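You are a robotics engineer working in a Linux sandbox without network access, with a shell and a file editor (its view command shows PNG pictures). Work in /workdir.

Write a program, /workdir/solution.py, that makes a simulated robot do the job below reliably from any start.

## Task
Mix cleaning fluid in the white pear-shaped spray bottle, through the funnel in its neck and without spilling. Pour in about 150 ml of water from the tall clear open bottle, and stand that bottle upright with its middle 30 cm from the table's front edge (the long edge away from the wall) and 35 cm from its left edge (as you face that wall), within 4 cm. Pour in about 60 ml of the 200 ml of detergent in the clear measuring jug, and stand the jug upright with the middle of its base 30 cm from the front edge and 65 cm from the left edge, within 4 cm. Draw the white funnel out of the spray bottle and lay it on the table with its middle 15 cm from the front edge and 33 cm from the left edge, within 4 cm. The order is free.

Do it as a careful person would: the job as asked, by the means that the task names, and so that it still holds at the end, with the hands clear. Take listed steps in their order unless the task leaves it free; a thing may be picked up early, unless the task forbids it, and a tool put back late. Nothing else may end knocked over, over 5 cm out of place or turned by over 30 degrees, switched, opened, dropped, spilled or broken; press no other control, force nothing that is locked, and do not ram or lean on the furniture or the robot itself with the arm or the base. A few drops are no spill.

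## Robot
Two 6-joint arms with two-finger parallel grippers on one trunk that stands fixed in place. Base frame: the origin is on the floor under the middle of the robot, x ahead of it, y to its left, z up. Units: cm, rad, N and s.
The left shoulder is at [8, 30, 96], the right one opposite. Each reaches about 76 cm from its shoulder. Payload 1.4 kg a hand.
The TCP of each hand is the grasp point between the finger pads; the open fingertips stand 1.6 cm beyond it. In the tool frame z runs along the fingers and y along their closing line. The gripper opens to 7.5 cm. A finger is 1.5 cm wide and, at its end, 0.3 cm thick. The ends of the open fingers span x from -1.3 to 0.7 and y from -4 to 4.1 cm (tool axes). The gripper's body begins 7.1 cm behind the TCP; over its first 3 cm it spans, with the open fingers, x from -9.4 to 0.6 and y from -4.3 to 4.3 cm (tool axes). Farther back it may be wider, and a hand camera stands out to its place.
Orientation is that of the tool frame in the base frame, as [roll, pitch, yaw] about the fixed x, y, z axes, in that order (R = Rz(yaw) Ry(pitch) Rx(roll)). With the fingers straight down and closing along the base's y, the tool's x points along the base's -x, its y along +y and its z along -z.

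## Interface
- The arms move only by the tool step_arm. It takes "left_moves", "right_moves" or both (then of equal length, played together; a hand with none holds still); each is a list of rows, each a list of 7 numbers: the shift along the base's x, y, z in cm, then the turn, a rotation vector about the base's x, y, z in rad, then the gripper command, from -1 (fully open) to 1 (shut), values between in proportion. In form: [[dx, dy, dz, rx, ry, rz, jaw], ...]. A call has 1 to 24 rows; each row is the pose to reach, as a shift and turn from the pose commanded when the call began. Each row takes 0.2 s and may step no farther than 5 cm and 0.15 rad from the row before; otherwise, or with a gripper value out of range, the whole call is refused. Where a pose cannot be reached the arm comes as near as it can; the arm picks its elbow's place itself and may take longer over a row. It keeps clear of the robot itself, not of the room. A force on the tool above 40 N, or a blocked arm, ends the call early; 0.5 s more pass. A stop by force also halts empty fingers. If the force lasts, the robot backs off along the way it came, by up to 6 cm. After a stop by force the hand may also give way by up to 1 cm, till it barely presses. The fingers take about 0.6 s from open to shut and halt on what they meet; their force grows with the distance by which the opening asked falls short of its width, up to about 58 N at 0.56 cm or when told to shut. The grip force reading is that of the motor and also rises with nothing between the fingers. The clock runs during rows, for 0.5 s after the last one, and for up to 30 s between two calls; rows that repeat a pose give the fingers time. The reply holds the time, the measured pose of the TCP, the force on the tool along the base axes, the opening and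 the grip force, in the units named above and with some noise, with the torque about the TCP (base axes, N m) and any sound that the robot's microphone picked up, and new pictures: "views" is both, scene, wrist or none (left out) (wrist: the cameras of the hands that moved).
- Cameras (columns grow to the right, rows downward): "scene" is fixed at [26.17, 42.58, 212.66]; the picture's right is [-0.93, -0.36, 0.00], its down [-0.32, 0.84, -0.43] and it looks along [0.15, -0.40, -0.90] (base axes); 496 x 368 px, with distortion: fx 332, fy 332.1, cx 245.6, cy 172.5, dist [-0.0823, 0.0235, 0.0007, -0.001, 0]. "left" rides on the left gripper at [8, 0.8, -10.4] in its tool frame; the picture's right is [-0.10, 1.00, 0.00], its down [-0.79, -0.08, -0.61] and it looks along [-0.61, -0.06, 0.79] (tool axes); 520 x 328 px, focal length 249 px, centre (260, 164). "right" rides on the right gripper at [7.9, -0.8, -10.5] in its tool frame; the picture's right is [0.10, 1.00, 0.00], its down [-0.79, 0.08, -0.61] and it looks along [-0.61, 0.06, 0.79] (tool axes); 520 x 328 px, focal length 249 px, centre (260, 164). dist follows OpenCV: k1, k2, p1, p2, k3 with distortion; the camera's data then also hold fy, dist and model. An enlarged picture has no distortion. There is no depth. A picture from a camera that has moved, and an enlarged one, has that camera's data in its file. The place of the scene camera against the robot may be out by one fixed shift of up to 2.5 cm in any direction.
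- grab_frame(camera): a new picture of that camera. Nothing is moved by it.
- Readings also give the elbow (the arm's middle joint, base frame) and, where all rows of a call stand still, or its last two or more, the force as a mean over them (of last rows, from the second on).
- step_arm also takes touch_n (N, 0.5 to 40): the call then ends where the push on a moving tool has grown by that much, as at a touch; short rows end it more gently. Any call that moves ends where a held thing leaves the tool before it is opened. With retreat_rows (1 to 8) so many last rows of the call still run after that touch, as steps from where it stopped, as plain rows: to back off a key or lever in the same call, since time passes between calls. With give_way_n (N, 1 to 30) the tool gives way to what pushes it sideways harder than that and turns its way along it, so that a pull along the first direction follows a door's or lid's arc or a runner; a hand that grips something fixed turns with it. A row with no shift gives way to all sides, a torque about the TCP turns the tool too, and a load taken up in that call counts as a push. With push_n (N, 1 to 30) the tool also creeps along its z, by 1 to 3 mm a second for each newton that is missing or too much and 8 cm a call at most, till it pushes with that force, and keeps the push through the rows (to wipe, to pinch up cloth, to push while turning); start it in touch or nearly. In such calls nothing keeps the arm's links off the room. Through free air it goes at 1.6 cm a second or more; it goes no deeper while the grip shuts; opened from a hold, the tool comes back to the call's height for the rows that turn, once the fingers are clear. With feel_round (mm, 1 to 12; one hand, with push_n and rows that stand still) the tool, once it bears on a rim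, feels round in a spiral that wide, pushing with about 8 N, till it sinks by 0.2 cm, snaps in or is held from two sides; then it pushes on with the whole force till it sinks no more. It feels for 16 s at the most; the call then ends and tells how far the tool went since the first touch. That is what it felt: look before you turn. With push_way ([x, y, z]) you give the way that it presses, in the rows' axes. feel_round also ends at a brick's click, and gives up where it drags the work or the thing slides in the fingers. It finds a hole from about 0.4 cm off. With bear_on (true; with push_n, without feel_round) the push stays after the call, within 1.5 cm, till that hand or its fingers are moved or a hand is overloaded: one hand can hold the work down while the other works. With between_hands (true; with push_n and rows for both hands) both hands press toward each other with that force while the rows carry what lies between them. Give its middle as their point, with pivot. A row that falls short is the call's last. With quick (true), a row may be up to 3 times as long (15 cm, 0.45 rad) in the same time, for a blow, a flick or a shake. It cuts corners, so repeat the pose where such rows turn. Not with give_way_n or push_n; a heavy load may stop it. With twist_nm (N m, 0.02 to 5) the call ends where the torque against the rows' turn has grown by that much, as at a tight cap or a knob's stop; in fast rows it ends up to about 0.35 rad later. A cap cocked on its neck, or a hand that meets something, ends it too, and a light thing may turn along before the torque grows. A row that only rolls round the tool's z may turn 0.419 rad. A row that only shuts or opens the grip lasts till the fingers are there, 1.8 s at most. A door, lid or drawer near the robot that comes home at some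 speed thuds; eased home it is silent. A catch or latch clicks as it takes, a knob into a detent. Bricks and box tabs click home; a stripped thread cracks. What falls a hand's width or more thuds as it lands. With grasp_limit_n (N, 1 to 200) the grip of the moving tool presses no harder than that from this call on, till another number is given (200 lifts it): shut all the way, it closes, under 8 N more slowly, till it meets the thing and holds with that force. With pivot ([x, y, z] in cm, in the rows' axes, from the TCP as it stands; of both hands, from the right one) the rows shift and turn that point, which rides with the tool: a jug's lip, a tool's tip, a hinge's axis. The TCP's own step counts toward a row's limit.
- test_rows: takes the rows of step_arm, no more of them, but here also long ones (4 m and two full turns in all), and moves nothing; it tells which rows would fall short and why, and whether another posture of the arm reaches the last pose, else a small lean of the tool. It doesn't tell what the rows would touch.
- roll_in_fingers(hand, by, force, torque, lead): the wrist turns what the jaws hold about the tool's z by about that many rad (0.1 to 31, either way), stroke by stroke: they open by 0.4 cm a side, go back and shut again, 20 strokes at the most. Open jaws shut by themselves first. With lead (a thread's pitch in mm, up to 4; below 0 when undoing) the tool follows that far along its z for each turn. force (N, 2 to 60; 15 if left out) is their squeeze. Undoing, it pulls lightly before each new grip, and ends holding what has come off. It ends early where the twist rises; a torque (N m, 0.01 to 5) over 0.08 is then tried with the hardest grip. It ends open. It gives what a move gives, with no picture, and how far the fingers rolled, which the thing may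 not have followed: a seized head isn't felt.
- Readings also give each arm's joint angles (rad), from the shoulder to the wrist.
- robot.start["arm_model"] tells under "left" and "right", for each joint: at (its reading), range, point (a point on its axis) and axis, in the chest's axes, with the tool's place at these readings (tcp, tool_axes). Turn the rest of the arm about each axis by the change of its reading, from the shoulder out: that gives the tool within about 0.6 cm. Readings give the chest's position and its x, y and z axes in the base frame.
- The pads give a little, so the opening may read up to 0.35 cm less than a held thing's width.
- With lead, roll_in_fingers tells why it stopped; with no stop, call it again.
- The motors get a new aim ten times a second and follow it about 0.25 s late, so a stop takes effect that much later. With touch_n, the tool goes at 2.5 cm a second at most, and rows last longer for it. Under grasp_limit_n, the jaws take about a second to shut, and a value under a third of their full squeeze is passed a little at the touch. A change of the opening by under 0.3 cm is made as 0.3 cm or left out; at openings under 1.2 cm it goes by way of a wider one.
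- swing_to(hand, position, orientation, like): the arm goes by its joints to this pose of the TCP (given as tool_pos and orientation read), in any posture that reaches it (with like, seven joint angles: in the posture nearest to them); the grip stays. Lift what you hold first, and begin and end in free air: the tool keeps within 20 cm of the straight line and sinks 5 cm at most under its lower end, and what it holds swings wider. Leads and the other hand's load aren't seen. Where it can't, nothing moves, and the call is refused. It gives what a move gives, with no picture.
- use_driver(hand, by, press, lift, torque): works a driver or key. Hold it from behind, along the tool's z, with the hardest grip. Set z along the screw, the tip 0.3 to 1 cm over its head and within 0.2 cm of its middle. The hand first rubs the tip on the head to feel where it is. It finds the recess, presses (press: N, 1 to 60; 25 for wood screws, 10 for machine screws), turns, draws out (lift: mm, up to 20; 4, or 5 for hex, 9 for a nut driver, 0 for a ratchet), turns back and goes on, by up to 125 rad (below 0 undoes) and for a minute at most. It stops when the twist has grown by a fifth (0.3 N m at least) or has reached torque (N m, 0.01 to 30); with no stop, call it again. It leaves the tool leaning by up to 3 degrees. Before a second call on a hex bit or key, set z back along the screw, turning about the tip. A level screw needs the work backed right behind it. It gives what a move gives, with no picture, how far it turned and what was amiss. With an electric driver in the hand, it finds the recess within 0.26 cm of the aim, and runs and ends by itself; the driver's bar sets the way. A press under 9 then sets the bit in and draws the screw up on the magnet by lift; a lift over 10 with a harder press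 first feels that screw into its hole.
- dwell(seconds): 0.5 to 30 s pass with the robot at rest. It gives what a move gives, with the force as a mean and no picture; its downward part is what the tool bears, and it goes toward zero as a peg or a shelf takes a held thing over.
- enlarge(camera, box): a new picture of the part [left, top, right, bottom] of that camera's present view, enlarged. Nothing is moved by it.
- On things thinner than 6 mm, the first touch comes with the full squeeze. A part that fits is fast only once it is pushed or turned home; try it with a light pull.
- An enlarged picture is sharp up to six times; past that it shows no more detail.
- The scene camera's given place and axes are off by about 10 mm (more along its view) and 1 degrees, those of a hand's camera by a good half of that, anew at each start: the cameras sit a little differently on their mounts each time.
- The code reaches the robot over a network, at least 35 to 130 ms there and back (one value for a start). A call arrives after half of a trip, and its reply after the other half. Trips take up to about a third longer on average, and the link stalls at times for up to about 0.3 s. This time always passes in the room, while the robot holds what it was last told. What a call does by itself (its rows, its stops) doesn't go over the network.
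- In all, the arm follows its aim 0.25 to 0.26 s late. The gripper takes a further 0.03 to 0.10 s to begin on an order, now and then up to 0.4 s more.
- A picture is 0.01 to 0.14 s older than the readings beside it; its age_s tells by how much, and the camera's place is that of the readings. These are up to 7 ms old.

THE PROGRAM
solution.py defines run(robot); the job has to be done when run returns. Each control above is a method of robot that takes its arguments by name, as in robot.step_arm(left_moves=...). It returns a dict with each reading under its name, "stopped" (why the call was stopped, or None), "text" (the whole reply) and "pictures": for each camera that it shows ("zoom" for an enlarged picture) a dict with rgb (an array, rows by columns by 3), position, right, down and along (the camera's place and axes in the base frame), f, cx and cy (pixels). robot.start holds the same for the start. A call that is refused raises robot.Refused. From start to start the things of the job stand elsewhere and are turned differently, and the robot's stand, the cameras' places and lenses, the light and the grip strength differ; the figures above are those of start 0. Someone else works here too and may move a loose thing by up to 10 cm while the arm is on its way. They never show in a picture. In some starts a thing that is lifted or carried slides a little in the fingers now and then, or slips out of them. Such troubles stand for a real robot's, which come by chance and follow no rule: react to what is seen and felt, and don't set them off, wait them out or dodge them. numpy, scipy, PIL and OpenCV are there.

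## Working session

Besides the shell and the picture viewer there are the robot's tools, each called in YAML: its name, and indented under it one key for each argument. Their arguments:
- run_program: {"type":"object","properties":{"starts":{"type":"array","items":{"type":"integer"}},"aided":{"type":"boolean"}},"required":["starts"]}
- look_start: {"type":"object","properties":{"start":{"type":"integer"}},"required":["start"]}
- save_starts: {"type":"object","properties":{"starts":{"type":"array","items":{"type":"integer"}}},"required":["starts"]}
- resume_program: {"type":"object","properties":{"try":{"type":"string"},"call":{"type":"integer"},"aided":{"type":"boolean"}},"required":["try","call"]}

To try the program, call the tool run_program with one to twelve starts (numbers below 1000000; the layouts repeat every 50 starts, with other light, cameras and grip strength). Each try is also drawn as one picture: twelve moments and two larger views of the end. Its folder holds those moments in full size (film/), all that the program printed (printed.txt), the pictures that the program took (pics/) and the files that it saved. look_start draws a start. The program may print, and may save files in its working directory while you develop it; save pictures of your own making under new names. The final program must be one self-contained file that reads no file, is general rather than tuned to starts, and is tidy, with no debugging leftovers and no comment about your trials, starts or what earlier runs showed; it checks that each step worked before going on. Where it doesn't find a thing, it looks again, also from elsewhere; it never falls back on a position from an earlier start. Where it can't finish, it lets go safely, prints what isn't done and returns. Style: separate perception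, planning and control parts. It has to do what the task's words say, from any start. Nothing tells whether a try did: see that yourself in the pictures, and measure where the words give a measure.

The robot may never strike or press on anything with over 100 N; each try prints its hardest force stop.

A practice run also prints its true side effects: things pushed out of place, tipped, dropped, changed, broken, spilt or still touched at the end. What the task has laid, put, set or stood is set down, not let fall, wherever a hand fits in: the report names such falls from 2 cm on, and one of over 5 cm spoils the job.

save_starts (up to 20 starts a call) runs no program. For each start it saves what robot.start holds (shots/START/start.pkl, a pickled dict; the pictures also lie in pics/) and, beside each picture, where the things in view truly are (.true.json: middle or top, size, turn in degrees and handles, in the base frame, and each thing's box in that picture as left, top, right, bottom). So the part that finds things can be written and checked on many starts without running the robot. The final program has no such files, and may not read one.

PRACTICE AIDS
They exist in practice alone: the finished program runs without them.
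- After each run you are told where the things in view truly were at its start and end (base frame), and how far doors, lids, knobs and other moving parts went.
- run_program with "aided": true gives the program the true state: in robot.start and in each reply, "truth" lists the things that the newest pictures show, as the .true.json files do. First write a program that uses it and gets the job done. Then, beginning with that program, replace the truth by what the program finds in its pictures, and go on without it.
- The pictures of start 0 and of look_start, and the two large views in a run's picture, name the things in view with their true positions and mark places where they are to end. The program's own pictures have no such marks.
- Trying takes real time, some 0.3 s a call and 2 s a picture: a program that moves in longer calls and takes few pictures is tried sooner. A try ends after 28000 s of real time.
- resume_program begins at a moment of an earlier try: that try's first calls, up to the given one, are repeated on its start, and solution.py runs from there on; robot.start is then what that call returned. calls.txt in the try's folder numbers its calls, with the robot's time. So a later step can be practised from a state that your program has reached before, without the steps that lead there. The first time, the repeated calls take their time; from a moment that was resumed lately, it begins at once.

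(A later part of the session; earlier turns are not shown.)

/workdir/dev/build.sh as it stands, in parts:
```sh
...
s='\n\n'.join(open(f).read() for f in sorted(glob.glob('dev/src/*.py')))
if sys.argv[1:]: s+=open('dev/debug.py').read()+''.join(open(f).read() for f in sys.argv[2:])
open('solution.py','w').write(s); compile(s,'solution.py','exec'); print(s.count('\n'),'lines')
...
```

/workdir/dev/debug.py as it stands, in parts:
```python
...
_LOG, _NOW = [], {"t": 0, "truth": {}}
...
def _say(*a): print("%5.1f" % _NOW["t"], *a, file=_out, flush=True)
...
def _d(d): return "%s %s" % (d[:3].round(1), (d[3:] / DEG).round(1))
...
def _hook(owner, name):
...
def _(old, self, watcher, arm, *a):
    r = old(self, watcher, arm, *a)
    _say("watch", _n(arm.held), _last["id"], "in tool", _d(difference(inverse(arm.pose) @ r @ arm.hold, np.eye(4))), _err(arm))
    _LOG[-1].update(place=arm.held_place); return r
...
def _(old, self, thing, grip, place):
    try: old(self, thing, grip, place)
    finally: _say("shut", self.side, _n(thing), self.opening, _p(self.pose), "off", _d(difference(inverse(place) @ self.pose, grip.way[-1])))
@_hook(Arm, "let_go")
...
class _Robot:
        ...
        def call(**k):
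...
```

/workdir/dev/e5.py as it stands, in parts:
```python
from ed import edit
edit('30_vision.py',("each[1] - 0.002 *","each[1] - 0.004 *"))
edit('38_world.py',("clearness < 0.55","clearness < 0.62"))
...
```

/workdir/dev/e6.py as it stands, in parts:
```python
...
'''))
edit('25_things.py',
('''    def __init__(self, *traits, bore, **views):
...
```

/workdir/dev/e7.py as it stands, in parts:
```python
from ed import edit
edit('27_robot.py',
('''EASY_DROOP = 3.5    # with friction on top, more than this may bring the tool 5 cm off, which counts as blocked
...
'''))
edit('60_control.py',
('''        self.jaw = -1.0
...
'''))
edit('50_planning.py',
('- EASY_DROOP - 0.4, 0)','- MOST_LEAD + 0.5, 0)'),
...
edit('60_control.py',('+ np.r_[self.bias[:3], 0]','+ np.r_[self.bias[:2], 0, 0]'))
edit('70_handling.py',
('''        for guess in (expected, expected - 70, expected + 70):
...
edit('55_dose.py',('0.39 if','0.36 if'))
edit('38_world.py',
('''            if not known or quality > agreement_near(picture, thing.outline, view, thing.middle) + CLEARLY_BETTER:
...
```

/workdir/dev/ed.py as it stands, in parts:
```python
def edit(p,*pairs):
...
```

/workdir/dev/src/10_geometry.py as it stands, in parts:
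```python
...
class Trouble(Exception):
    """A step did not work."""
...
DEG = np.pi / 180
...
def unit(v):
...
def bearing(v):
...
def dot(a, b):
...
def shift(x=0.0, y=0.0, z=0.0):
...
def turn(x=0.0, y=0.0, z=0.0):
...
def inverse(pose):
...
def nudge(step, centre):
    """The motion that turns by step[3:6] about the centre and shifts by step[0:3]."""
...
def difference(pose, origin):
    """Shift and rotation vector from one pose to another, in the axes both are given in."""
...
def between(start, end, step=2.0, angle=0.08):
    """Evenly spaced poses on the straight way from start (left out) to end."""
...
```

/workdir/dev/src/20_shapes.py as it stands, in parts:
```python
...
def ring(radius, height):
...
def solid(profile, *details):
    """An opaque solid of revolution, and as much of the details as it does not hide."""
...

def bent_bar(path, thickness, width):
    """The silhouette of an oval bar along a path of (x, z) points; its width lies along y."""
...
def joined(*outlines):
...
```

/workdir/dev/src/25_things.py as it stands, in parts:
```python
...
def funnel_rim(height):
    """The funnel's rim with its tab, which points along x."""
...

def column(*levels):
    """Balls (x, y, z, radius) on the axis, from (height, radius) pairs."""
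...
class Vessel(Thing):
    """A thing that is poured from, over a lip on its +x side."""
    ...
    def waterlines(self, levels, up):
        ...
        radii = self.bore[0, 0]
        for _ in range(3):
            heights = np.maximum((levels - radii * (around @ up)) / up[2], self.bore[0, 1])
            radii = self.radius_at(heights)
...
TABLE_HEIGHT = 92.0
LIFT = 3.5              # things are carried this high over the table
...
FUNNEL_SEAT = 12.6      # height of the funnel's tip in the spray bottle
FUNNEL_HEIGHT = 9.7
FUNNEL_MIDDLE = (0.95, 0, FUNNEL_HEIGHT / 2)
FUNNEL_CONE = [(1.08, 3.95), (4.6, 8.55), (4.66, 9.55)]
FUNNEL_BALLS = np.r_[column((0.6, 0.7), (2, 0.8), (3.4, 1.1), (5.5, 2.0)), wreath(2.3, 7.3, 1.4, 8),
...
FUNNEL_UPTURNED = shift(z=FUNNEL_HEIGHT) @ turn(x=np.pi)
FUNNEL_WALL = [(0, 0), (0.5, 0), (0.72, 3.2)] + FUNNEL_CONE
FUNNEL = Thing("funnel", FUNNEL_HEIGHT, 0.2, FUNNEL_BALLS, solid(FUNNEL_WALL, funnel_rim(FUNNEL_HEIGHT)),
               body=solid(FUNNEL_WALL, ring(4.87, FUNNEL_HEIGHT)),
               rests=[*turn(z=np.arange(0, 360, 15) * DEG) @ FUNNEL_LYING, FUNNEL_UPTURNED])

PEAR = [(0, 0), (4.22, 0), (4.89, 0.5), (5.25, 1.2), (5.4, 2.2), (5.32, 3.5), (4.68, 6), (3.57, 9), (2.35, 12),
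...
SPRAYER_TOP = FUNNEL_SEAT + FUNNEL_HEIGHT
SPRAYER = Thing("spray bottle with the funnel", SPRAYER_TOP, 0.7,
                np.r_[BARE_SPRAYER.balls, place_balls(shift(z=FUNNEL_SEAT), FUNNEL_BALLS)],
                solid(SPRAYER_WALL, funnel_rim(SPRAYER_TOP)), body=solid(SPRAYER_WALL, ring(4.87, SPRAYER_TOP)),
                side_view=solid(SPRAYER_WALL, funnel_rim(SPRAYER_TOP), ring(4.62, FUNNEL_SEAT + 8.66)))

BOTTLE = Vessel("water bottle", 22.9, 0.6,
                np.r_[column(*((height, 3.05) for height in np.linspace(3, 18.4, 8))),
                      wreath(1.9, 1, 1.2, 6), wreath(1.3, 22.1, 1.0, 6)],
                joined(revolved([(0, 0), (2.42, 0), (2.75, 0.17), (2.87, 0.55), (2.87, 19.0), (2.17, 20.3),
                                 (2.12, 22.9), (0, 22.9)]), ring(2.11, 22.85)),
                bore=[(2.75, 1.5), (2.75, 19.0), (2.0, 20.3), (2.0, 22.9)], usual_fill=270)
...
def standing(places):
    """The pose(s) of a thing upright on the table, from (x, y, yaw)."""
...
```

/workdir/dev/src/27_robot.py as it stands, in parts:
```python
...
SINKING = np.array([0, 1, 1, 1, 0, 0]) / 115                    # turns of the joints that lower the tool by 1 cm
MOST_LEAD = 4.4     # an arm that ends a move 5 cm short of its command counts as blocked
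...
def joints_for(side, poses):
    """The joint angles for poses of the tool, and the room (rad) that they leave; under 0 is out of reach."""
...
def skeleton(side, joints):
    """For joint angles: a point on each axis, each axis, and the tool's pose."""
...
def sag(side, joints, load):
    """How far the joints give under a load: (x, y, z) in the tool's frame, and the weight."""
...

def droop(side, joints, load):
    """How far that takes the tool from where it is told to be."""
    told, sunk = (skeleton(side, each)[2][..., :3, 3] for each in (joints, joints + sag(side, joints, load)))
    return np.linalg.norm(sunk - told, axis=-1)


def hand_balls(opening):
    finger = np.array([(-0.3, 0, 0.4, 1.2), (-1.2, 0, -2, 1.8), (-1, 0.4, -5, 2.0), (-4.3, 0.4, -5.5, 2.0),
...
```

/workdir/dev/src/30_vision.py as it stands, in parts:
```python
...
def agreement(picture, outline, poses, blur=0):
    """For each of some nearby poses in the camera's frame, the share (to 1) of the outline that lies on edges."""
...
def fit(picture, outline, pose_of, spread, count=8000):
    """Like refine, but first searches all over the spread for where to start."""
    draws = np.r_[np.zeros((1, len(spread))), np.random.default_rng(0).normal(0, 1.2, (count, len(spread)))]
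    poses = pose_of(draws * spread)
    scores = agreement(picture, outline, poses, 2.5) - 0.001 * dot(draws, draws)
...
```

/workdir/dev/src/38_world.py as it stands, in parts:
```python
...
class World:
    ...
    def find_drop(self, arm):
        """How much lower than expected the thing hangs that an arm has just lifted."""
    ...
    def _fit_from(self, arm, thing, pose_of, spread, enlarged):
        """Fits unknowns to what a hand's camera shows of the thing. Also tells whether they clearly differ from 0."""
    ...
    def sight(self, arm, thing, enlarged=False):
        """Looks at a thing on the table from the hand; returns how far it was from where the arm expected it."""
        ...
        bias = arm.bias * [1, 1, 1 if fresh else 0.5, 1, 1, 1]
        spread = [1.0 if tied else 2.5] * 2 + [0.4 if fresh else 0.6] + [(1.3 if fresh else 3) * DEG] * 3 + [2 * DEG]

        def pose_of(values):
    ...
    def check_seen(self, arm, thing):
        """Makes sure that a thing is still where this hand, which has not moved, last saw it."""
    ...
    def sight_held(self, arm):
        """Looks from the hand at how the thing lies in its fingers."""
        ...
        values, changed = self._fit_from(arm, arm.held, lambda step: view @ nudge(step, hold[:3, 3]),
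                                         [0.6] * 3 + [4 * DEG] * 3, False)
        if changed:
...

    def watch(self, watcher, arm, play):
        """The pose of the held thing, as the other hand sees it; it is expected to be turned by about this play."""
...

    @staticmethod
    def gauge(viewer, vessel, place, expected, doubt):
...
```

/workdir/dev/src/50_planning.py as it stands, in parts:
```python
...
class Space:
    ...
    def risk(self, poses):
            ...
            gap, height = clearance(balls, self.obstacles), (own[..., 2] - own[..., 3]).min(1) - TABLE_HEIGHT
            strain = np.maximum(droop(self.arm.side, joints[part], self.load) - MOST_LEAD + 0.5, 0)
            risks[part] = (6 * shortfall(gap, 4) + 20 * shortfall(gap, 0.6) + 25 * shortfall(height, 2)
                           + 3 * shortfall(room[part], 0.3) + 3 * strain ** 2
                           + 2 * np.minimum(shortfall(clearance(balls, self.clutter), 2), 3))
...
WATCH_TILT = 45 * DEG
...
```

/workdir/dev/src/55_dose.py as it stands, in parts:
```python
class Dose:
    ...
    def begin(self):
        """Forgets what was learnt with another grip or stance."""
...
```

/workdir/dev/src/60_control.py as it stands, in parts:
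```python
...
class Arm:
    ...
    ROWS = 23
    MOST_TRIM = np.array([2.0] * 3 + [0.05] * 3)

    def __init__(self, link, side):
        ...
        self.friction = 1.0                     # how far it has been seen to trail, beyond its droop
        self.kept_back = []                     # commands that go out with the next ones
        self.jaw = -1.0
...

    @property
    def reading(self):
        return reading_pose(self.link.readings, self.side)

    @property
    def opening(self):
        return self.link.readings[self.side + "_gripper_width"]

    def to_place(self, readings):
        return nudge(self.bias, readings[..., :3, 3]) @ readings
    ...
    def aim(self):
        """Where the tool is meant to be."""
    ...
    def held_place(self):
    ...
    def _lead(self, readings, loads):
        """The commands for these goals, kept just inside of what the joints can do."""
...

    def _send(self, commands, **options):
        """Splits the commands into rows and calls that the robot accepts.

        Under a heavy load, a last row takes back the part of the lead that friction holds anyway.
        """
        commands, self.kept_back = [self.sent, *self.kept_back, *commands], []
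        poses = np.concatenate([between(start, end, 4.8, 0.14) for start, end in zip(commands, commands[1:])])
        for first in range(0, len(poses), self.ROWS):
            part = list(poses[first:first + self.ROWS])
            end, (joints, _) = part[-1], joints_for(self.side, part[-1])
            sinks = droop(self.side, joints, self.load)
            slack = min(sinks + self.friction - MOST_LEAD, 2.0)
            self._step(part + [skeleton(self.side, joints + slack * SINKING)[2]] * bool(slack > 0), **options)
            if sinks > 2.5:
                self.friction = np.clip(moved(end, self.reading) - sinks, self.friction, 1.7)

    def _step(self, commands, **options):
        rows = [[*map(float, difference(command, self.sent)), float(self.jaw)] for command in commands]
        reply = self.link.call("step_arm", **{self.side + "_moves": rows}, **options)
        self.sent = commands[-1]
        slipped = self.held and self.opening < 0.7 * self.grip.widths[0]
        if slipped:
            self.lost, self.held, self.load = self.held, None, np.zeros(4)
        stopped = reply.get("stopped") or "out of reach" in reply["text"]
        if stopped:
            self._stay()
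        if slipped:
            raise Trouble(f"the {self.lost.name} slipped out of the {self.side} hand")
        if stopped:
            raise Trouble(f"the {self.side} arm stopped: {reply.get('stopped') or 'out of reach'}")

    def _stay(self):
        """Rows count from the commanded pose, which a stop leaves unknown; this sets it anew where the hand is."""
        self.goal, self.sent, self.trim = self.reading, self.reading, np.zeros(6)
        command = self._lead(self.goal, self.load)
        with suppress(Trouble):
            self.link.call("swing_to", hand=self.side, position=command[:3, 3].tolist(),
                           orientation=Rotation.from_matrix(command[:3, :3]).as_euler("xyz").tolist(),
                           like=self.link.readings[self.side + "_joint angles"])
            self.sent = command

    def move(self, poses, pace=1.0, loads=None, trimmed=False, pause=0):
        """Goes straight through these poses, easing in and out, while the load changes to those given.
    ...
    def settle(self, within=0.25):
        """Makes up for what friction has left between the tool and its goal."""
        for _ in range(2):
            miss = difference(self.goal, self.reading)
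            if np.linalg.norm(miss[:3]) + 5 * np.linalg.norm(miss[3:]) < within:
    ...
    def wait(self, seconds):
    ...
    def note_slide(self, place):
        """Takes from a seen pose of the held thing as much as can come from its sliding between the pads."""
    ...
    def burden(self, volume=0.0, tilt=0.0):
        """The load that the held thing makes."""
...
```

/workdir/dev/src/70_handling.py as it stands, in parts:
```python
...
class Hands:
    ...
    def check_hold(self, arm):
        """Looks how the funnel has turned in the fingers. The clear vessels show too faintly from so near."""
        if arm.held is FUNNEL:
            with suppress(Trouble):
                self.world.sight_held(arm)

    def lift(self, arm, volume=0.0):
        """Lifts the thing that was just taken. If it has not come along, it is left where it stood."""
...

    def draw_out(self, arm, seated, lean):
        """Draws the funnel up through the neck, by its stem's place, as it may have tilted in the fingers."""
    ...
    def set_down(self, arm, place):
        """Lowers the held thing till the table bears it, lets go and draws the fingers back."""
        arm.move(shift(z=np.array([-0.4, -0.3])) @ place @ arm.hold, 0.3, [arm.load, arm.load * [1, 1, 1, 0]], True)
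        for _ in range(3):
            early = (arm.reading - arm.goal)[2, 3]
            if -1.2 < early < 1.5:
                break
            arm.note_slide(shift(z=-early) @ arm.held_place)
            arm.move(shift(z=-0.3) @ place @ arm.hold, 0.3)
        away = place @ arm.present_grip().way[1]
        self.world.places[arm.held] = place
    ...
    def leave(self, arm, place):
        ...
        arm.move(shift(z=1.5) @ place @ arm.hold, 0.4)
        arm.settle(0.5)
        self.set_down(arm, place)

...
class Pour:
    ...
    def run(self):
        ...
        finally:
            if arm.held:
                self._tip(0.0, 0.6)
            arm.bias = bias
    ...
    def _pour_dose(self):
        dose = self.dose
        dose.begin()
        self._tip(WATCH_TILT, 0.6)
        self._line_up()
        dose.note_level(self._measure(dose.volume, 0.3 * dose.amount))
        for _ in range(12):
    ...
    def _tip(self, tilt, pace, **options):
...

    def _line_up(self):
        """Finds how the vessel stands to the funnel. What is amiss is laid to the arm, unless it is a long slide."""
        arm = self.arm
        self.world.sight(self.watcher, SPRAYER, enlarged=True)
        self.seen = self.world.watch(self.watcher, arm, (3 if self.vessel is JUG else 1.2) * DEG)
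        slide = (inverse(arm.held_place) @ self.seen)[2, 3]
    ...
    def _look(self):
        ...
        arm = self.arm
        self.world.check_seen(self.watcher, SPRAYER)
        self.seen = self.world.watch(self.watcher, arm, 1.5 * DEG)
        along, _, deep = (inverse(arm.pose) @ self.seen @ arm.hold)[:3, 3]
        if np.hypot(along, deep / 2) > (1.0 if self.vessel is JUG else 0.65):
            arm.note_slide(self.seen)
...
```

View /workdir/dev/m.png

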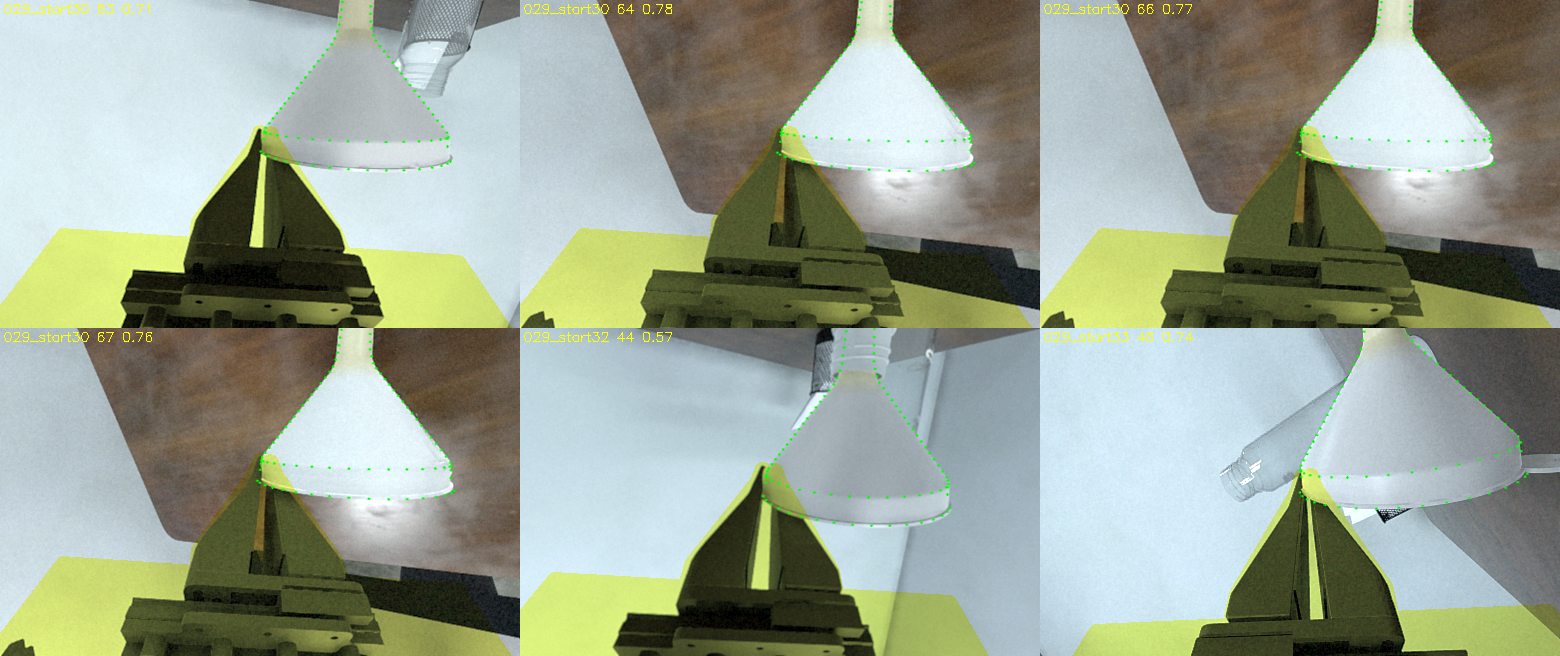

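```bash
cd /workdir; ls runs/029_start29 | head; grep -n "step_arm\|swing" runs/029_start29/calls.txt | sed -n 14,24p | cut -c1-220; grep -h "TRUESLIDE" runs/0[12]*_start*/debug.txt -H | cut -c1-130 | head -40; grep -h "drop " runs/02[789]_start*/debug.txt | awk '{print $3}' | sort -n | tr '\n' ' '
```

```text
calls.txt
clutter.pkl
debug.txt
film
film.png
fits.pkl
pics
printed.txt
solution.py
47:47 39.0 s step_arm
48:48 41.5 s step_arm
49:49 42.4 s swing_to
50:50 44.4 s step_arm
51:51 48.9 s step_arm
52:52 52.1 s step_arm
55:55 54.1 s step_arm
56:56 56.4 s step_arm
59:59 58.5 s step_arm
60:60 62.7 s step_arm
63:63 64.8 s step_arm
runs/018_start1/debug.txt: 29.4   TRUESLIDE W [ 5.   0.2 -0.3] 5.62 5.58 tilt 2.7/1 err [ 0.7 -0.3  4.9]
runs/018_start3/debug.txt: 41.8   TRUESLIDE W [-0.8 -1.1  0. ] 5.61 5.61 tilt 44.1/46 err [ 0.1 -0.1 -0.1]
runs/018_start3/debug.txt:107.7   TRUESLIDE W [-0.6 -1.1  0.1] 5.61 5.61 tilt 43.7/46 err [-0.2  0.  -0.2]
runs/018_start3/debug.txt:299.3   TRUESLIDE W [-0.4 -1.2  0.2] 5.61 5.61 tilt 44.5/47 err [ 0.1 -0.3  0.2]
runs/018_start3/debug.txt:366.5   TRUESLIDE W [-0.6 -1.1  0.1] 5.61 5.61 tilt 44.2/46 err [ 0.  -0.3 -0.1]
runs/018_start3/debug.txt:431.7   TRUESLIDE W [-0.5 -1.2  0.2] 5.58 5.58 tilt 44.1/46 err [ 0.1 -0.6  0.1]
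runs/018_start7/debug.txt: 44.2   TRUESLIDE W [-1.5  0.9 -0. ] 5.62 5.62 tilt 44.5/42 err [-0.1 -0.2  0.5]
runs/018_start7/debug.txt: 48.9   TRUESLIDE W [ 1.5 -0.8  0.1] 5.62 5.62 tilt 1.1/3 err [ 0.2 -1.   0. ]
runs/018_start7/debug.txt:116.3   TRUESLIDE W [-1.4  1.   0. ] 5.58 5.58 tilt 44.3/42 err [-0.3  0.1  0.4]
runs/018_start7/debug.txt:121.0   TRUESLIDE W [ 1.4 -0.9 -0. ] 5.58 5.58 tilt 0.9/4 err [0.7 0.3 0.7]
runs/018_start7/debug.txt:127.3   TRUESLIDE W [-1.5  0.8 -0.1] 5.58 5.58 tilt 44.4/43 err [1.  0.7 0.4]
runs/018_start7/debug.txt:132.3   TRUESLIDE W [-1.4  0.1  0.1] 5.58 5.58 tilt 76.0/75 err [0.8 0.8 0.3]
runs/018_start7/debug.txt:147.8   TRUESLIDE W [1.5 0.5 0. ] 5.57 5.57 tilt 46.1/45 err [0.7 0.4 0.6]
runs/018_start7/debug.txt:152.1   TRUESLIDE W [ 1.7 -1.3  0.1] 5.57 5.57 tilt 2.2/5 err [0.6 0.4 0.7]
runs/018_start7/debug.txt:160.0   TRUESLIDE W [-1.8  1.   0.1] 5.57 5.57 tilt 44.5/43 err [0.9 0.6 0.5]
runs/018_start7/debug.txt:165.2   TRUESLIDE W [-1.5 -0.1  0. ] 5.57 5.57 tilt 78.3/77 err [0.8 0.8 0.3]
runs/018_start7/debug.txt:180.2   TRUESLIDE W [1.7 0.4 0. ] 5.57 5.57 tilt 46.3/45 err [0.7 0.5 0.5]
runs/018_start7/debug.txt:184.8   TRUESLIDE W [ 1.7 -1.2  0. ] 5.57 5.57 tilt 2.9/6 err [0.7 0.3 0.6]
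runs/018_start7/debug.txt:192.6   TRUESLIDE W [-1.7  0.9  0.1] 5.57 5.57 tilt 44.3/43 err [1.  0.7 0.4]
runs/018_start7/debug.txt:197.8   TRUESLIDE W [-1.6 -0.   0. ] 5.57 5.57 tilt 81.0/80 err [0.7 0.9 0.2]
runs/018_start7/debug.txt:213.1   TRUESLIDE W [1.8 0.5 0. ] 5.55 5.55 tilt 45.9/45 err [0.7 0.5 0.5]
runs/018_start7/debug.txt:217.6   TRUESLIDE W [ 1.6 -1.1  0. ] 5.55 5.55 tilt 1.9/5 err [0.6 0.3 0.6]
runs/018_start7/debug.txt:225.3   TRUESLIDE W [-1.7  1.   0.1] 5.55 5.55 tilt 44.6/43 err [0.9 0.7 0.4]
runs/018_start7/debug.txt:230.7   TRUESLIDE W [-1.7 -0.1  0. ] 5.55 5.55 tilt 83.9/83 err [0.6 0.9 0.2]
runs/018_start7/debug.txt:246.2   TRUESLIDE W [1.9 0.5 0. ] 5.55 5.55 tilt 46.3/45 err [0.8 0.5 0.4]
runs/018_start7/debug.txt:250.6   TRUESLIDE W [ 1.6 -1.1  0.1] 5.55 5.55 tilt 1.0/4 err [0.6 0.4 0.6]
runs/018_start7/debug.txt:258.3   TRUESLIDE W [-1.8  0.8  0.2] 5.55 5.55 tilt 44.5/43 err [0.9 0.7 0.3]
runs/018_start7/debug.txt:263.8   TRUESLIDE W [-1.8  0.   0. ] 5.55 5.55 tilt 86.1/85 err [0.6 0.9 0.3]
runs/018_start7/debug.txt:279.5   TRUESLIDE W [ 1.9  0.6 -0. ] 5.54 5.54 tilt 46.2/45 err [0.7 0.5 0.4]
runs/018_start7/debug.txt:283.9   TRUESLIDE W [ 1.8 -1.   0.1] 5.54 5.54 tilt 0.4/4 err [0.6 0.4 0.6]
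runs/018_start7/debug.txt:291.8   TRUESLIDE W [-1.7  0.8  0.2] 5.54 5.54 tilt 44.5/43 err [0.9 0.8 0.4]
runs/018_start7/debug.txt:295.9   TRUESLIDE W [ 1.4 -0.8  0. ] 5.54 5.54 tilt 0.5/4 err [0.6 0.4 0.6]
runs/018_start8/debug.txt:408.7   TRUESLIDE J [ 0.5 -1.1  0.3] 0.96 0.96 tilt 0.2/3 err [ 0.6  0.5 -0.1]
runs/021_start10/debug.txt: 27.6   TRUESLIDE W [ 3.9 -0.1  0.9] 5.56 5.74 tilt 1.5/1 err [-0.2 -0.   4. ]
runs/028_start21/debug.txt:248.9   TRUESLIDE J [ 0.2 -2.3  0.3] 0.96 0.96 tilt 1.5/5 err [ 0.   0.1 -0.8]
runs/028_start21/debug.txt:302.0   TRUESLIDE J [-0.3  2.3 -0.2] 0.96 0.96 tilt 44.4/50 err [-1.3  1.   0.7]
runs/028_start21/debug.txt:316.7   TRUESLIDE J [ 0.4 -2.4  0.4] 0.96 0.96 tilt 0.4/2 err [ 0.6 -0.1 -0.4]
runs/029_start21/debug.txt:469.9   TRUESLIDE F [-1.1 -2.5 -0.3] 0.35 0.35 tilt 33.6/40 err [0.7 0.1 0.2]
runs/029_start21/debug.txt:473.1   TRUESLIDE F [-2.6 -0.9  0.5] 0.35 0.35 tilt 65.3/74 err [ 0.5 -0.3 -0.5]
runs/029_start28/debug.txt:335.6   TRUESLIDE W [ 5.5  0.3 -0.8] 5.59 5.53 tilt 4.2/0 err [0.5 0.2 5.3]
-0.5 -0.4 -0.4 -0.4 -0.4 -0.3 -0.3 -0.3 -0.3 -0.2 -0.2 -0.2 -0.2 -0.2 -0.2 -0.1 -0.1 -0.1 -0.0 -0.0 -0.0 -0.0 -0.0 -0.0 -0.0 -0.0 0.0 0.0 0.1 0.1 0.1 0.1 0.1 0.2 0.2 0.2 0.2 0.2 0.2 0.2 0.2 0.3 0.3 0.3 0.3 0.4 0.4 0.4 0.4 0.4 0.5 0.5 0.5 0.5 0.5 0.6 0.6 0.6 0.6 0.6 0.7 0.7 0.7 2.2 5.3 5.3 
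```

```bash
cd /workdir/dev; cp -r src /tmp/src_029; cat ed.py; cat > /tmp/e.py <<'E'
from ed import edit
edit('20_shapes.py',('''def bent_bar(''','''def near_side(rings):
    """Every other point of level rings, less their far side where that is seen too flat to be told from the near one."""
    def outline(eye):
        points, tangents = rings(eye)
        kept = (dot(points * [1, 1, 0], eye - points) > 0) | (unit(eye - points)[:, 2] > 0.2)
        return points[kept][::2], tangents[kept][::2]

    return outline


def bent_bar('''))
edit('25_things.py',('''def column(''','''def funnel_band(height):
    """The two edges of the band under the funnel's rim."""
    return near_side(joined(ring(4.85, height), ring(4.62, height - 1.07)))


def column('''),
('FUNNEL_CONE = [(1.08, 3.95), (4.6, 8.55), (4.66, 9.55)]','FUNNEL_CONE = [(1.0, 3.95), (4.58, 8.5), (4.7, 9.55)]'),
('(0.72, 3.2)]','(0.76, 3.2)]'),
('''               body=solid(FUNNEL_WALL, ring(4.87, FUNNEL_HEIGHT)),
''','''               body=solid(FUNNEL_WALL, ring(4.87, FUNNEL_HEIGHT)),
               side_view=solid(FUNNEL_WALL, funnel_band(FUNNEL_HEIGHT)),
'''),
('funnel_rim(SPRAYER_TOP), ring(4.62, FUNNEL_SEAT + 8.66)))','funnel_band(SPRAYER_TOP)))'))
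edit('30_vision.py',('''    """Like refine, but first searches all over the spread for where to start."""
    draws = np.r_[np.zeros((1, len(spread))), np.random.default_rng(0).normal(0, 1.2, (count, len(spread)))]
''','''    """Like refine, but first searches all over the spread for where to start, more closely where that is promising."""
    rng = np.random.default_rng(0)
    draws = np.r_[np.zeros((1, len(spread))), rng.normal(0, 1.2, (count, len(spread)))]
    promise = agreement(picture, outline, pose_of(draws * spread), 6) - 0.0004 * dot(draws, draws)
    draws = np.r_[draws, rng.normal(np.repeat(draws[np.argsort(-promise)[:40]], 100, 0), 0.3)]
'''))
edit('38_world.py',
(' + [(1.3 if fresh else 3) * DEG] * 3 + [2 * DEG]',' + [(1.3 if fresh else 3) * DEG] * 3 + [2 * DEG]'),
('[0.6] * 3 + [4 * DEG] * 3, False)','[0.5] * 3 + [5 * DEG] * 3, False)'),
(('    def watch(','    @staticmethod'),'''    def watch(self, watcher, arm, play, slide=1.6):
        """The pose of the held thing as the other hand sees it, and whether that clearly is not the expected one.

        It may be turned by about the play, and may have slid about this far.
        """
        place, centre = arm.held_place, arm.hold[:3, 3]
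        view = inverse(watcher.eye) @ place
        values, changed = self._fit_from(watcher, arm.held, lambda step: view @ nudge(step, centre),
                                         [0.8, 0.8, slide, play, play, play], True)
        return place @ nudge(values, centre), changed

'''))
edit('27_robot.py',(('def droop(','def hand_balls'),'''def droop(side, joints, load):
    """Where that takes the tool, from where it is told to be."""
    told, sunk = (skeleton(side, each)[2][..., :3, 3] for each in (joints, joints + sag(side, joints, load)))
    return sunk - told


'''))
edit('50_planning.py',('''            strain = np.maximum(droop(self.arm.side, joints[part], self.load) - MOST_LEAD + 0.5, 0)
''','''            sinks = np.linalg.norm(droop(self.arm.side, joints[part], self.load), axis=1)
'''),('3 * strain ** 2','3 * np.maximum(sinks - MOST_LEAD + 0.5, 0) ** 2'))
edit('60_control.py',
('''        self.kept_back = []  ''','''        self.by_joints = False                  # whether this load is carried by swings instead of rows
        self.kept_back = []  '''),
('''    def to_place(''','''    @property
    def firm(self):
        """Whether the fingers have the held thing by the part that they took."""
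        return bool(self.held) and self.opening > self.grip.widths[0]

    def to_place('''),
(('    def _send(','    def move('),'''    def _send(self, commands, **options):
        """Splits the commands into rows and calls that the robot accepts."""
        commands, self.kept_back = [self.sent, *self.kept_back, *commands], []
        poses = [pose for start, end in zip(commands, commands[1:]) for pose in between(start, end, 4.8, 0.14)]
        while poses:
            count = 3 if self.by_joints else self.ROWS
            part, poses = poses[:count], poses[count:]
            if not self.by_joints:
                self._step(part, **options)
            if self.by_joints:
                self._swing(part[-1])

    def _step(self, commands, **options):
        """Sends rows. Under a heavy load, a last one takes back the part of the lead that friction holds anyway.

        An arm with much play may count as blocked by its droop alone. If nothing is in its way, it goes on by swings.
        """
        end, (joints, _), firm = commands[-1], joints_for(self.side, commands[-1]), self.firm
        sinks = np.linalg.norm(droop(self.side, joints, self.load))
        slack = min(sinks + self.friction - MOST_LEAD, 2.0)
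        commands = commands + [skeleton(self.side, joints + slack * SINKING)[2]] * bool(slack > 0)
        rows = [[*map(float, difference(command, self.sent)), float(self.jaw)] for command in commands]
        reply = self.link.call("step_arm", **{self.side + "_moves": rows}, **options)
        self.sent = commands[-1]
        stop = reply.get("stopped") or "out of reach" * ("out of reach" in reply["text"])
        if sinks > 1.5 and "blocked" in stop and self._hangs_free(end, sinks + 4):
            self.by_joints, stop = True, ""
        elif sinks > 2.5 and not stop:
            self.friction = np.clip(moved(end, self.reading) - sinks, self.friction, 1.7)
        self._check(stop, firm)

    def _swing(self, command):
        """A short swing. The robot is not known to tell a blocked one, so it is checked here."""
        firm = self.firm
        stop = self._swing_to(command).get("stopped")
        self._check(stop or "something is in its way" * (not self._hangs_free(command, 3)), firm)

    def _swing_to(self, command):
        reply = self.link.call("swing_to", hand=self.side, position=command[:3, 3].tolist(),
                               orientation=Rotation.from_matrix(command[:3, :3]).as_euler("xyz").tolist(),
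                               like=self.link.readings[self.side + "_joint angles"])
        self.sent = command
        return reply

    def _hangs_free(self, command, lower):
        """Whether nothing pushes on the tool, and it is where its load takes it from the command, or this much lower."""
        miss = (self.reading - command)[:3, 3] - droop(self.side, joints_for(self.side, command)[0], self.load)
        push = np.linalg.norm(self.link.readings[self.side + "_ft_force"])
        return push < 15 and np.hypot(*miss[:2]) < 2.5 and -lower < miss[2] < 2.5

    def _check(self, stop, was_firm):
        """Ends what is being done if the arm has stopped or the held thing has slipped."""
        thing = self.held
        if thing and self.opening < 0.7 * self.grip.widths[0]:
            self.lost, self.held, self.load, self.by_joints = thing, None, np.zeros(4), False
        if stop:
            self._stay()
        if thing is not self.held or was_firm and not self.firm:
            raise Trouble(f"the {thing.name} slipped in the {self.side} hand")
        if stop:
            raise Trouble(f"the {self.side} arm stopped: {stop}")

    def _stay(self):
        """Rows count from the commanded pose, which a stop leaves unknown; this sets it anew where the hand is."""
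        self.goal, self.sent, self.trim = self.reading, self.reading, np.zeros(6)
        with suppress(Trouble):
            self._swing_to(self._lead(self.goal, self.load))

'''),
('''        for _ in range(2):
            miss''','''        for _ in range(3):
            miss'''),
('MOST_TRIM = np.array([2.0] * 3 + [0.05] * 3)','MOST_TRIM = np.array([2.0] * 3 + [0.07] * 3)'))
edit('70_handling.py',
(('    def lift(','    def draw_out'),'''    def check_drop(self, arm, drop):
        """Gives up a thing that has slid this far down. If the table all but bears it, it is stood right there."""
        thing = arm.held
        if drop > MOST_SLIDE:
            arm.note_slide(arm.held_place @ shift(z=-drop))
            if arm.held_place[2, 3] < TABLE_HEIGHT + 2.5 or not arm.firm:
                upright = standing([0, 0, bearing(arm.held_place[:3, 0])])
                self.set_down(arm, shift(*(arm.aim - upright @ arm.hold)[:2, 3]) @ upright)
            raise Trouble(f"the {thing.name} slid in the fingers")

    def lift(self, arm, volume=0.0):
        arm.move(shift(z=np.array([0.3, LIFT])) @ arm.aim, 0.6, arm.burden(volume))
        if arm.held is not FUNNEL:
            self.check_drop(arm, self.world.find_drop(arm))

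'''),
('''        """Looks how the funnel has turned in the fingers. The clear vessels show too faintly from so near."""
        if arm.held is FUNNEL:
            with suppress(Trouble):
                self.world.sight_held(arm)
''','''        """Looks how the funnel has turned in the fingers; feels whether the bottle has slid down to its neck."""
        if arm.held is FUNNEL:
            with suppress(Trouble):
                self.world.sight_held(arm)
        if arm.held is BOTTLE and not arm.firm:
            self.check_drop(arm, BOTTLE_NECK - arm.hold[2, 3])
'''),
('''        """Lowers the held thing till the table bears it, lets go and draws the fingers back."""
''','''        """Lowers the held thing till the table bears it, lets go and draws the fingers back."""
        arm.by_joints = False
'''),
('''        arm.settle(0.5)
        self.set_down(arm, place)''','''        early = (arm.reading - arm.goal)[2, 3]
        if early > 2.2:
            arm.note_slide(shift(z=-early) @ arm.held_place)
        else:
            arm.settle(0.5)
        self.set_down(arm, place)'''),
('''            if arm.held:
                self._tip(0.0, 0.6)''','''            if arm.firm:
                self._tip(0.0, 0.6)'''),
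('''        dose.begin()
        self._tip(WATCH_TILT, 0.6)
''','''        dose.begin()
        self.world.sight(self.watcher, SPRAYER, enlarged=True)
        self._raise()
'''),
('''    def _line_up(self):''','''    def _raise(self):
        """Tips the upright vessel to where it is watched, unless it has slid down in the fingers."""
        drop = 0.0
        with suppress(Trouble):
            seen, changed = self.world.watch(self.watcher, self.arm, 2 * DEG, 3.0)
            drop = changed * (self.arm.held_place - seen)[2, 3]
        self.hands.check_drop(self.arm, drop)
        self._tip(WATCH_TILT, 0.6)

    def _line_up(self):'''),
('''        self.world.sight(self.watcher, SPRAYER, enlarged=True)
        self.seen = self.world.watch(''','''        self.world.check_seen(self.watcher, SPRAYER)
        self.seen, _ = self.world.watch('''),
('self.seen = self.world.watch(self.watcher, arm, 1.5 * DEG)','self.seen, changed = self.world.watch(self.watcher, arm, 1.5 * DEG)'),
('        if np.hypot(along, deep / 2) >','        if changed and np.hypot(along, deep / 2) >'),
('''        self._tip(WATCH_TILT, 0.6)
        self._look()''','''        self._raise()
        self._look()'''))
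edit('25_things.py',('BOTTLE = Vessel(','BOTTLE_NECK = 21.3\nBOTTLE = Vessel('))
edit('debug.py',('''inverse(arm.pose) @ r @ arm.hold''','''inverse(arm.pose) @ r[0] @ arm.hold'''),
('"off", _d(difference(inverse(place) @ self.pose, grip.way[-1])))','"off", _d(difference(inverse(place) @ self.pose, grip.way[-1])), "trim", _d(self.trim))'))
E
PYTHONPATH=. python /tmp/e.py
cat > x_funnel.py <<'E'

TRIES = 3
@_hook(Job, "due")
def _(old, self): return [FUNNEL] * (FUNNEL not in self.placed)
def _truth(arm, tag):
    arm.link.call("grab_frame", camera="scene"); t = _NOW["truth"]; s, f = t["spray bottle"], t["funnel"]
    if "s0" not in _NOW: _NOW.update(s0=np.array(s["centre"]), f0=np.array(f["centre"])); _say(s, f)
    R = turn(z=bearing(arm.aim[:3, 2]))[:3, :3]; m = difference(arm.reading, arm.goal)
    _say("  T", tag, "S", ((s["centre"] - _NOW["s0"]) @ R).round(1), s.get("tilt"), s.get("yaw"), "F", ((f["centre"] - _NOW["f0"]) @ R).round(1), f.get("tilt"), f.get("yaw"), "miss", _d(np.r_[m[:3] @ R, m[3:] @ R]))
@_hook(Arm, "shut")
def _(old, self, *a):
    _truth(self, "open"); old(self, *a); _truth(self, "shut")
@_hook(Hands, "draw_out")
def _(old, self, arm, seated, lean):
    move = arm.move
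    def stepwise(poses, *a, **k):
        for p in np.reshape(poses, (-1, 4, 4)): move(p, *a, **k); _truth(arm, "rise")
    arm.move = stepwise; _say("lean", lean / DEG)
    try: old(self, arm, seated, lean)
    finally: del arm.move
    arm.wait(2); _truth(arm, "end"); self.check_hold(arm); raise SystemExit
@_hook(globals(), "run")
def _(old, robot):
    with suppress(SystemExit): old(robot)
E
cd ..; bash dev/build.sh dev dev/x_funnel.py; python -c "import solution"
```

```text
def edit(p,*pairs):
    p='/workdir/dev/src/'+p if '/' not in p else p
    s=open(p).read()
    for a,b in pairs:
        if isinstance(a,tuple):
            i=s.index(a[0]); j=s.index(a[1],i) if a[1] else len(s); s=s[:i]+b+s[j:]
        else:
            assert s.count(a)==1,(p,a,s.count(a)); s=s.replace(a,b)
    open(p,'w').write(s)
2337 linesTraceback (most recent call last):
  File "/tmp/e.py", line 208, in <module>
    edit('debug.py',('''inverse(arm.pose) @ r @ arm.hold''','''inverse(arm.pose) @ r[0] @ arm.hold'''),
    ~~~~^^^^^^^^^^^^^^^^^^^^^^^^^^^^^^^^^^^^^^^^^^^^^^^^^^^^^^^^^^^^^^^^^^^^^^^^^^^^^^^^^^^^^^^^^^^^^^^
    ('"off", _d(difference(inverse(place) @ self.pose, grip.way[-1])))','"off", _d(difference(inverse(place) @ self.pose, grip.way[-1])), "trim", _d(self.trim))'))
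    ^^^^^^^^^^^^^^^^^^^^^^^^^^^^^^^^^^^^^^^^^^^^^^^^^^^^^^^^^^^^^^^^^^^^^^^^^^^^^^^^^^^^^^^^^^^^^^^^^^^^^^^^^^^^^^^^^^^^^^^^^^^^^^^^^^^^^^^^^^^^^^^^^^^^^^^^^^^^^^^
  File "/workdir/dev/ed.py", line 3, in edit
    s=open(p).read()
      ~~~~^^^
FileNotFoundError: [Errno 2] No such file or directory: '/workdir/dev/src/debug.py'
```

run_program:
  starts: [33,30,21,20]
  aided: true

```text
start 33: the program ran to its end; ended at 61 s after 72 calls; force stops 0; side effects: funnel is still touched; picture: runs/030_start33/film.png
truly, at the start (base frame, cm): water bottle middle [51.5, 22.6, 103.4], turned 174.0 degrees; spray bottle middle [49.2, 2.3, 100.2], turned -103.0 degrees; brown table top [69.5, -10.0, 92.0], turned -90.0 degrees; measuring jug middle [41.3, -21.0, 99.2], turned 85.0 degrees; funnel middle [49.4, 3.2, 109.4], turned -103.0 degrees; spray head middle [60.3, -37.0, 93.5], turned to -0.0 degrees (shut 0.0, open 360.0); spray nozzle middle [62.7, -41.2, 93.0], turned to 90.0 degrees (shut 0.0, open 180.0); spray head collar middle [63.1, -34.6, 93.8], turned 130.0 degrees; spray head trigger middle [64.6, -38.3, 93.4], turned to -0.0 degrees (shut 0.0, open 20.0)
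truly, at the end (base frame, cm): water bottle middle [51.5, 22.6, 103.4], turned 174.0 degrees; spray bottle middle [49.7, 2.2, 100.2], turned -107.0 degrees; brown table top [69.5, -10.0, 92.0], turned -90.0 degrees; measuring jug middle [41.3, -21.0, 99.2], turned 85.0 degrees; funnel middle [48.8, 2.8, 115.4], turned -106.0 degrees; bottle cap middle [80.0, -8.4, 93.6], turned -90.0 degrees; spray head collar middle [63.1, -34.6, 93.8], turned 130.0 degrees
truly, parts that move: spray head turns from 0 (shut) to 360 (open) degrees: -0 at the start, -0 to -0 on the way, -0 at the end; spray nozzle turns from 0 (shut) to 180 (open) degrees: 90 at the start, 90 to 90 on the way, 90 at the end; spray head trigger turns from 0 (shut) to 20 (open) degrees: -0 at the start, -0 to -0 on the way, -0 at the end
Trying again, as the right hand does not see the spray bottle with the funnel.

start 30: the program ran to its end; ended at 35 s after 49 calls; force stops 0; side effects: funnel is still touched; picture: runs/030_start30/film.png
truly, at the start (base frame, cm): water bottle middle [51.2, 11.1, 103.4], turned -156.0 degrees; spray bottle middle [50.0, -9.0, 100.2], turned -90.0 degrees; brown table top [69.5, -20.0, 92.0], turned -90.0 degrees; measuring jug middle [45.3, -26.0, 99.2], turned -1.0 degrees; funnel middle [50.0, -8.1, 109.4], turned -90.0 degrees; spray head middle [60.3, -47.0, 93.5], turned to -0.0 degrees (shut 0.0, open 360.0); spray head collar middle [63.1, -44.6, 93.8], turned 130.0 degrees; spray nozzle middle [62.7, -51.2, 93.0], turned to 90.0 degrees (shut 0.0, open 180.0); spray head trigger middle [64.6, -48.3, 93.4], turned to -0.0 degrees (shut 0.0, open 20.0)
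truly, at the end (base frame, cm): water bottle middle [51.2, 11.1, 103.4], turned -156.0 degrees; spray bottle middle [50.2, -9.1, 100.2], turned -93.0 degrees; brown table top [69.5, -20.0, 92.0], turned -90.0 degrees; measuring jug middle [45.3, -26.0, 99.2], turned -1.0 degrees; funnel middle [49.1, -8.2, 115.1], turned -94.0 degrees; bottle cap middle [80.0, -18.4, 93.6], turned -90.0 degrees; spray head collar middle [63.1, -44.6, 93.8], turned 130.0 degrees; spray head middle [60.3, -47.0, 93.5], turned to -0.0 degrees (shut 0.0, open 360.0)
truly, parts that move: spray head turns from 0 (shut) to 360 (open) degrees: -0 at the start, -0 to -0 on the way, -0 at the end; spray nozzle turns from 0 (shut) to 180 (open) degrees: 90 at the start, 90 to 90 on the way, 90 at the end; spray head trigger turns from 0 (shut) to 20 (open) degrees: -0 at the start, -0 to -0 on the way, -0 at the end

start 21: the program ran to its end; ended at 55 s after 63 calls; force stops 0; side effects: funnel is still touched; picture: runs/030_start21/film.png
truly, at the start (base frame, cm): water bottle middle [55.9, 24.3, 103.4], turned -2.0 degrees; spray bottle middle [56.7, -2.9, 100.2], turned 97.0 degrees; brown table top [74.5, -15.0, 92.0], turned -90.0 degrees; measuring jug middle [46.0, -26.7, 99.2], turned -179.0 degrees; funnel middle [56.8, -3.8, 109.4], turned 97.0 degrees; spray head middle [65.3, -42.0, 93.5], turned to -0.0 degrees (shut 0.0, open 360.0); spray nozzle middle [67.7, -46.2, 93.0], turned to 90.0 degrees (shut 0.0, open 180.0); spray head collar middle [68.1, -39.6, 93.8], turned 130.0 degrees
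truly, at the end (base frame, cm): water bottle middle [55.9, 24.3, 103.4], turned -2.0 degrees; spray bottle middle [57.4, -2.9, 100.2], turned 107.0 degrees; brown table top [74.5, -15.0, 92.0], turned -90.0 degrees; measuring jug middle [46.0, -26.7, 99.2], turned -179.0 degrees; funnel middle [56.0, -3.3, 115.7], turned 102.0 degrees; spray head middle [65.3, -42.0, 93.5], turned to -0.0 degrees (shut 0.0, open 360.0); spray head collar middle [68.1, -39.6, 93.8], turned 130.0 degrees; bottle cap middle [85.0, -13.4, 93.6], turned -90.0 degrees; spray nozzle middle [67.7, -46.2, 93.0], turned to 90.0 degrees (shut 0.0, open 180.0); spray head trigger middle [69.6, -43.3, 93.4], turned to -0.0 degrees (shut 0.0, open 20.0); paper tissue middle [87.4, 22.9, 96.9], its own corners [[85.9, 28.6, 101.4], [85.9, 28.6, 92.4], [93.4, 23.2, 92.4], [93.4, 23.2, 101.4]], 7% lying open; paper tissue middle [91.2, 23.0, 101.4], its own corners [[87.0, 29.2, 93.8], [84.1, 23.8, 93.5], [92.7, 17.2, 110.7], [97.7, 24.0, 110.3]], 52% lying open
truly, parts that move: spray head turns from 0 (shut) to 360 (open) degrees: -0 at the start, -0 to -0 on the way, -0 at the end; spray nozzle turns from 0 (shut) to 180 (open) degrees: 90 at the start, 90 to 90 on the way, 90 at the end; spray head trigger turns from 0 (shut) to 20 (open) degrees: -0 at the start, -0 to -0 on the way, -0 at the end
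Trying again, as the right hand does not see the spray bottle with the funnel.
Trying again, as the right hand does not see the spray bottle with the funnel.

start 20: the program ran to its end; ended at 35 s after 53 calls; force stops 0; side effects: funnel is still touched; picture: runs/030_start20/film.png
truly, at the start (base frame, cm): water bottle middle [46.1, 24.7, 103.4], turned -46.0 degrees; spray bottle middle [50.0, -2.5, 100.2], turned -180.0 degrees; brown table top [69.5, -15.0, 92.0], turned -90.0 degrees; measuring jug middle [57.0, -28.8, 99.2], turned 177.0 degrees; funnel middle [50.9, -2.5, 109.4], turned -179.0 degrees; spray head middle [60.3, -42.0, 93.5], turned to -0.0 degrees (shut 0.0, open 360.0); spray head collar middle [63.1, -39.6, 93.8], turned 130.0 degrees
truly, at the end (base frame, cm): water bottle middle [46.1, 24.7, 103.4], turned -46.0 degrees; spray bottle middle [50.4, -2.6, 100.2], turned 172.0 degrees; brown table top [69.5, -15.0, 92.0], turned -90.0 degrees; measuring jug middle [57.0, -28.8, 99.2], turned 177.0 degrees; funnel middle [50.5, -3.3, 115.0], turned 173.0 degrees; bottle cap middle [80.0, -13.4, 93.6], turned -90.0 degrees; spray head middle [60.3, -42.0, 93.5], turned to -0.0 degrees (shut 0.0, open 360.0)
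truly, parts that move: spray head turns from 0 (shut) to 360 (open) degrees: -0 at the start, -0 to -0 on the way, -0 at the end; spray nozzle turns from 0 (shut) to 180 (open) degrees: 90 at the start, 90 to 90 on the way, 90 at the end; spray head trigger turns from 0 (shut) to 20 (open) degrees: -0 at the start, -0 to -0 on the way, -0 at the end; dip tube turns from 0 (shut) to 60 (open) degrees: -0.4 at the start, -0.4 to -0.4 on the way, -0.4 at the end
```

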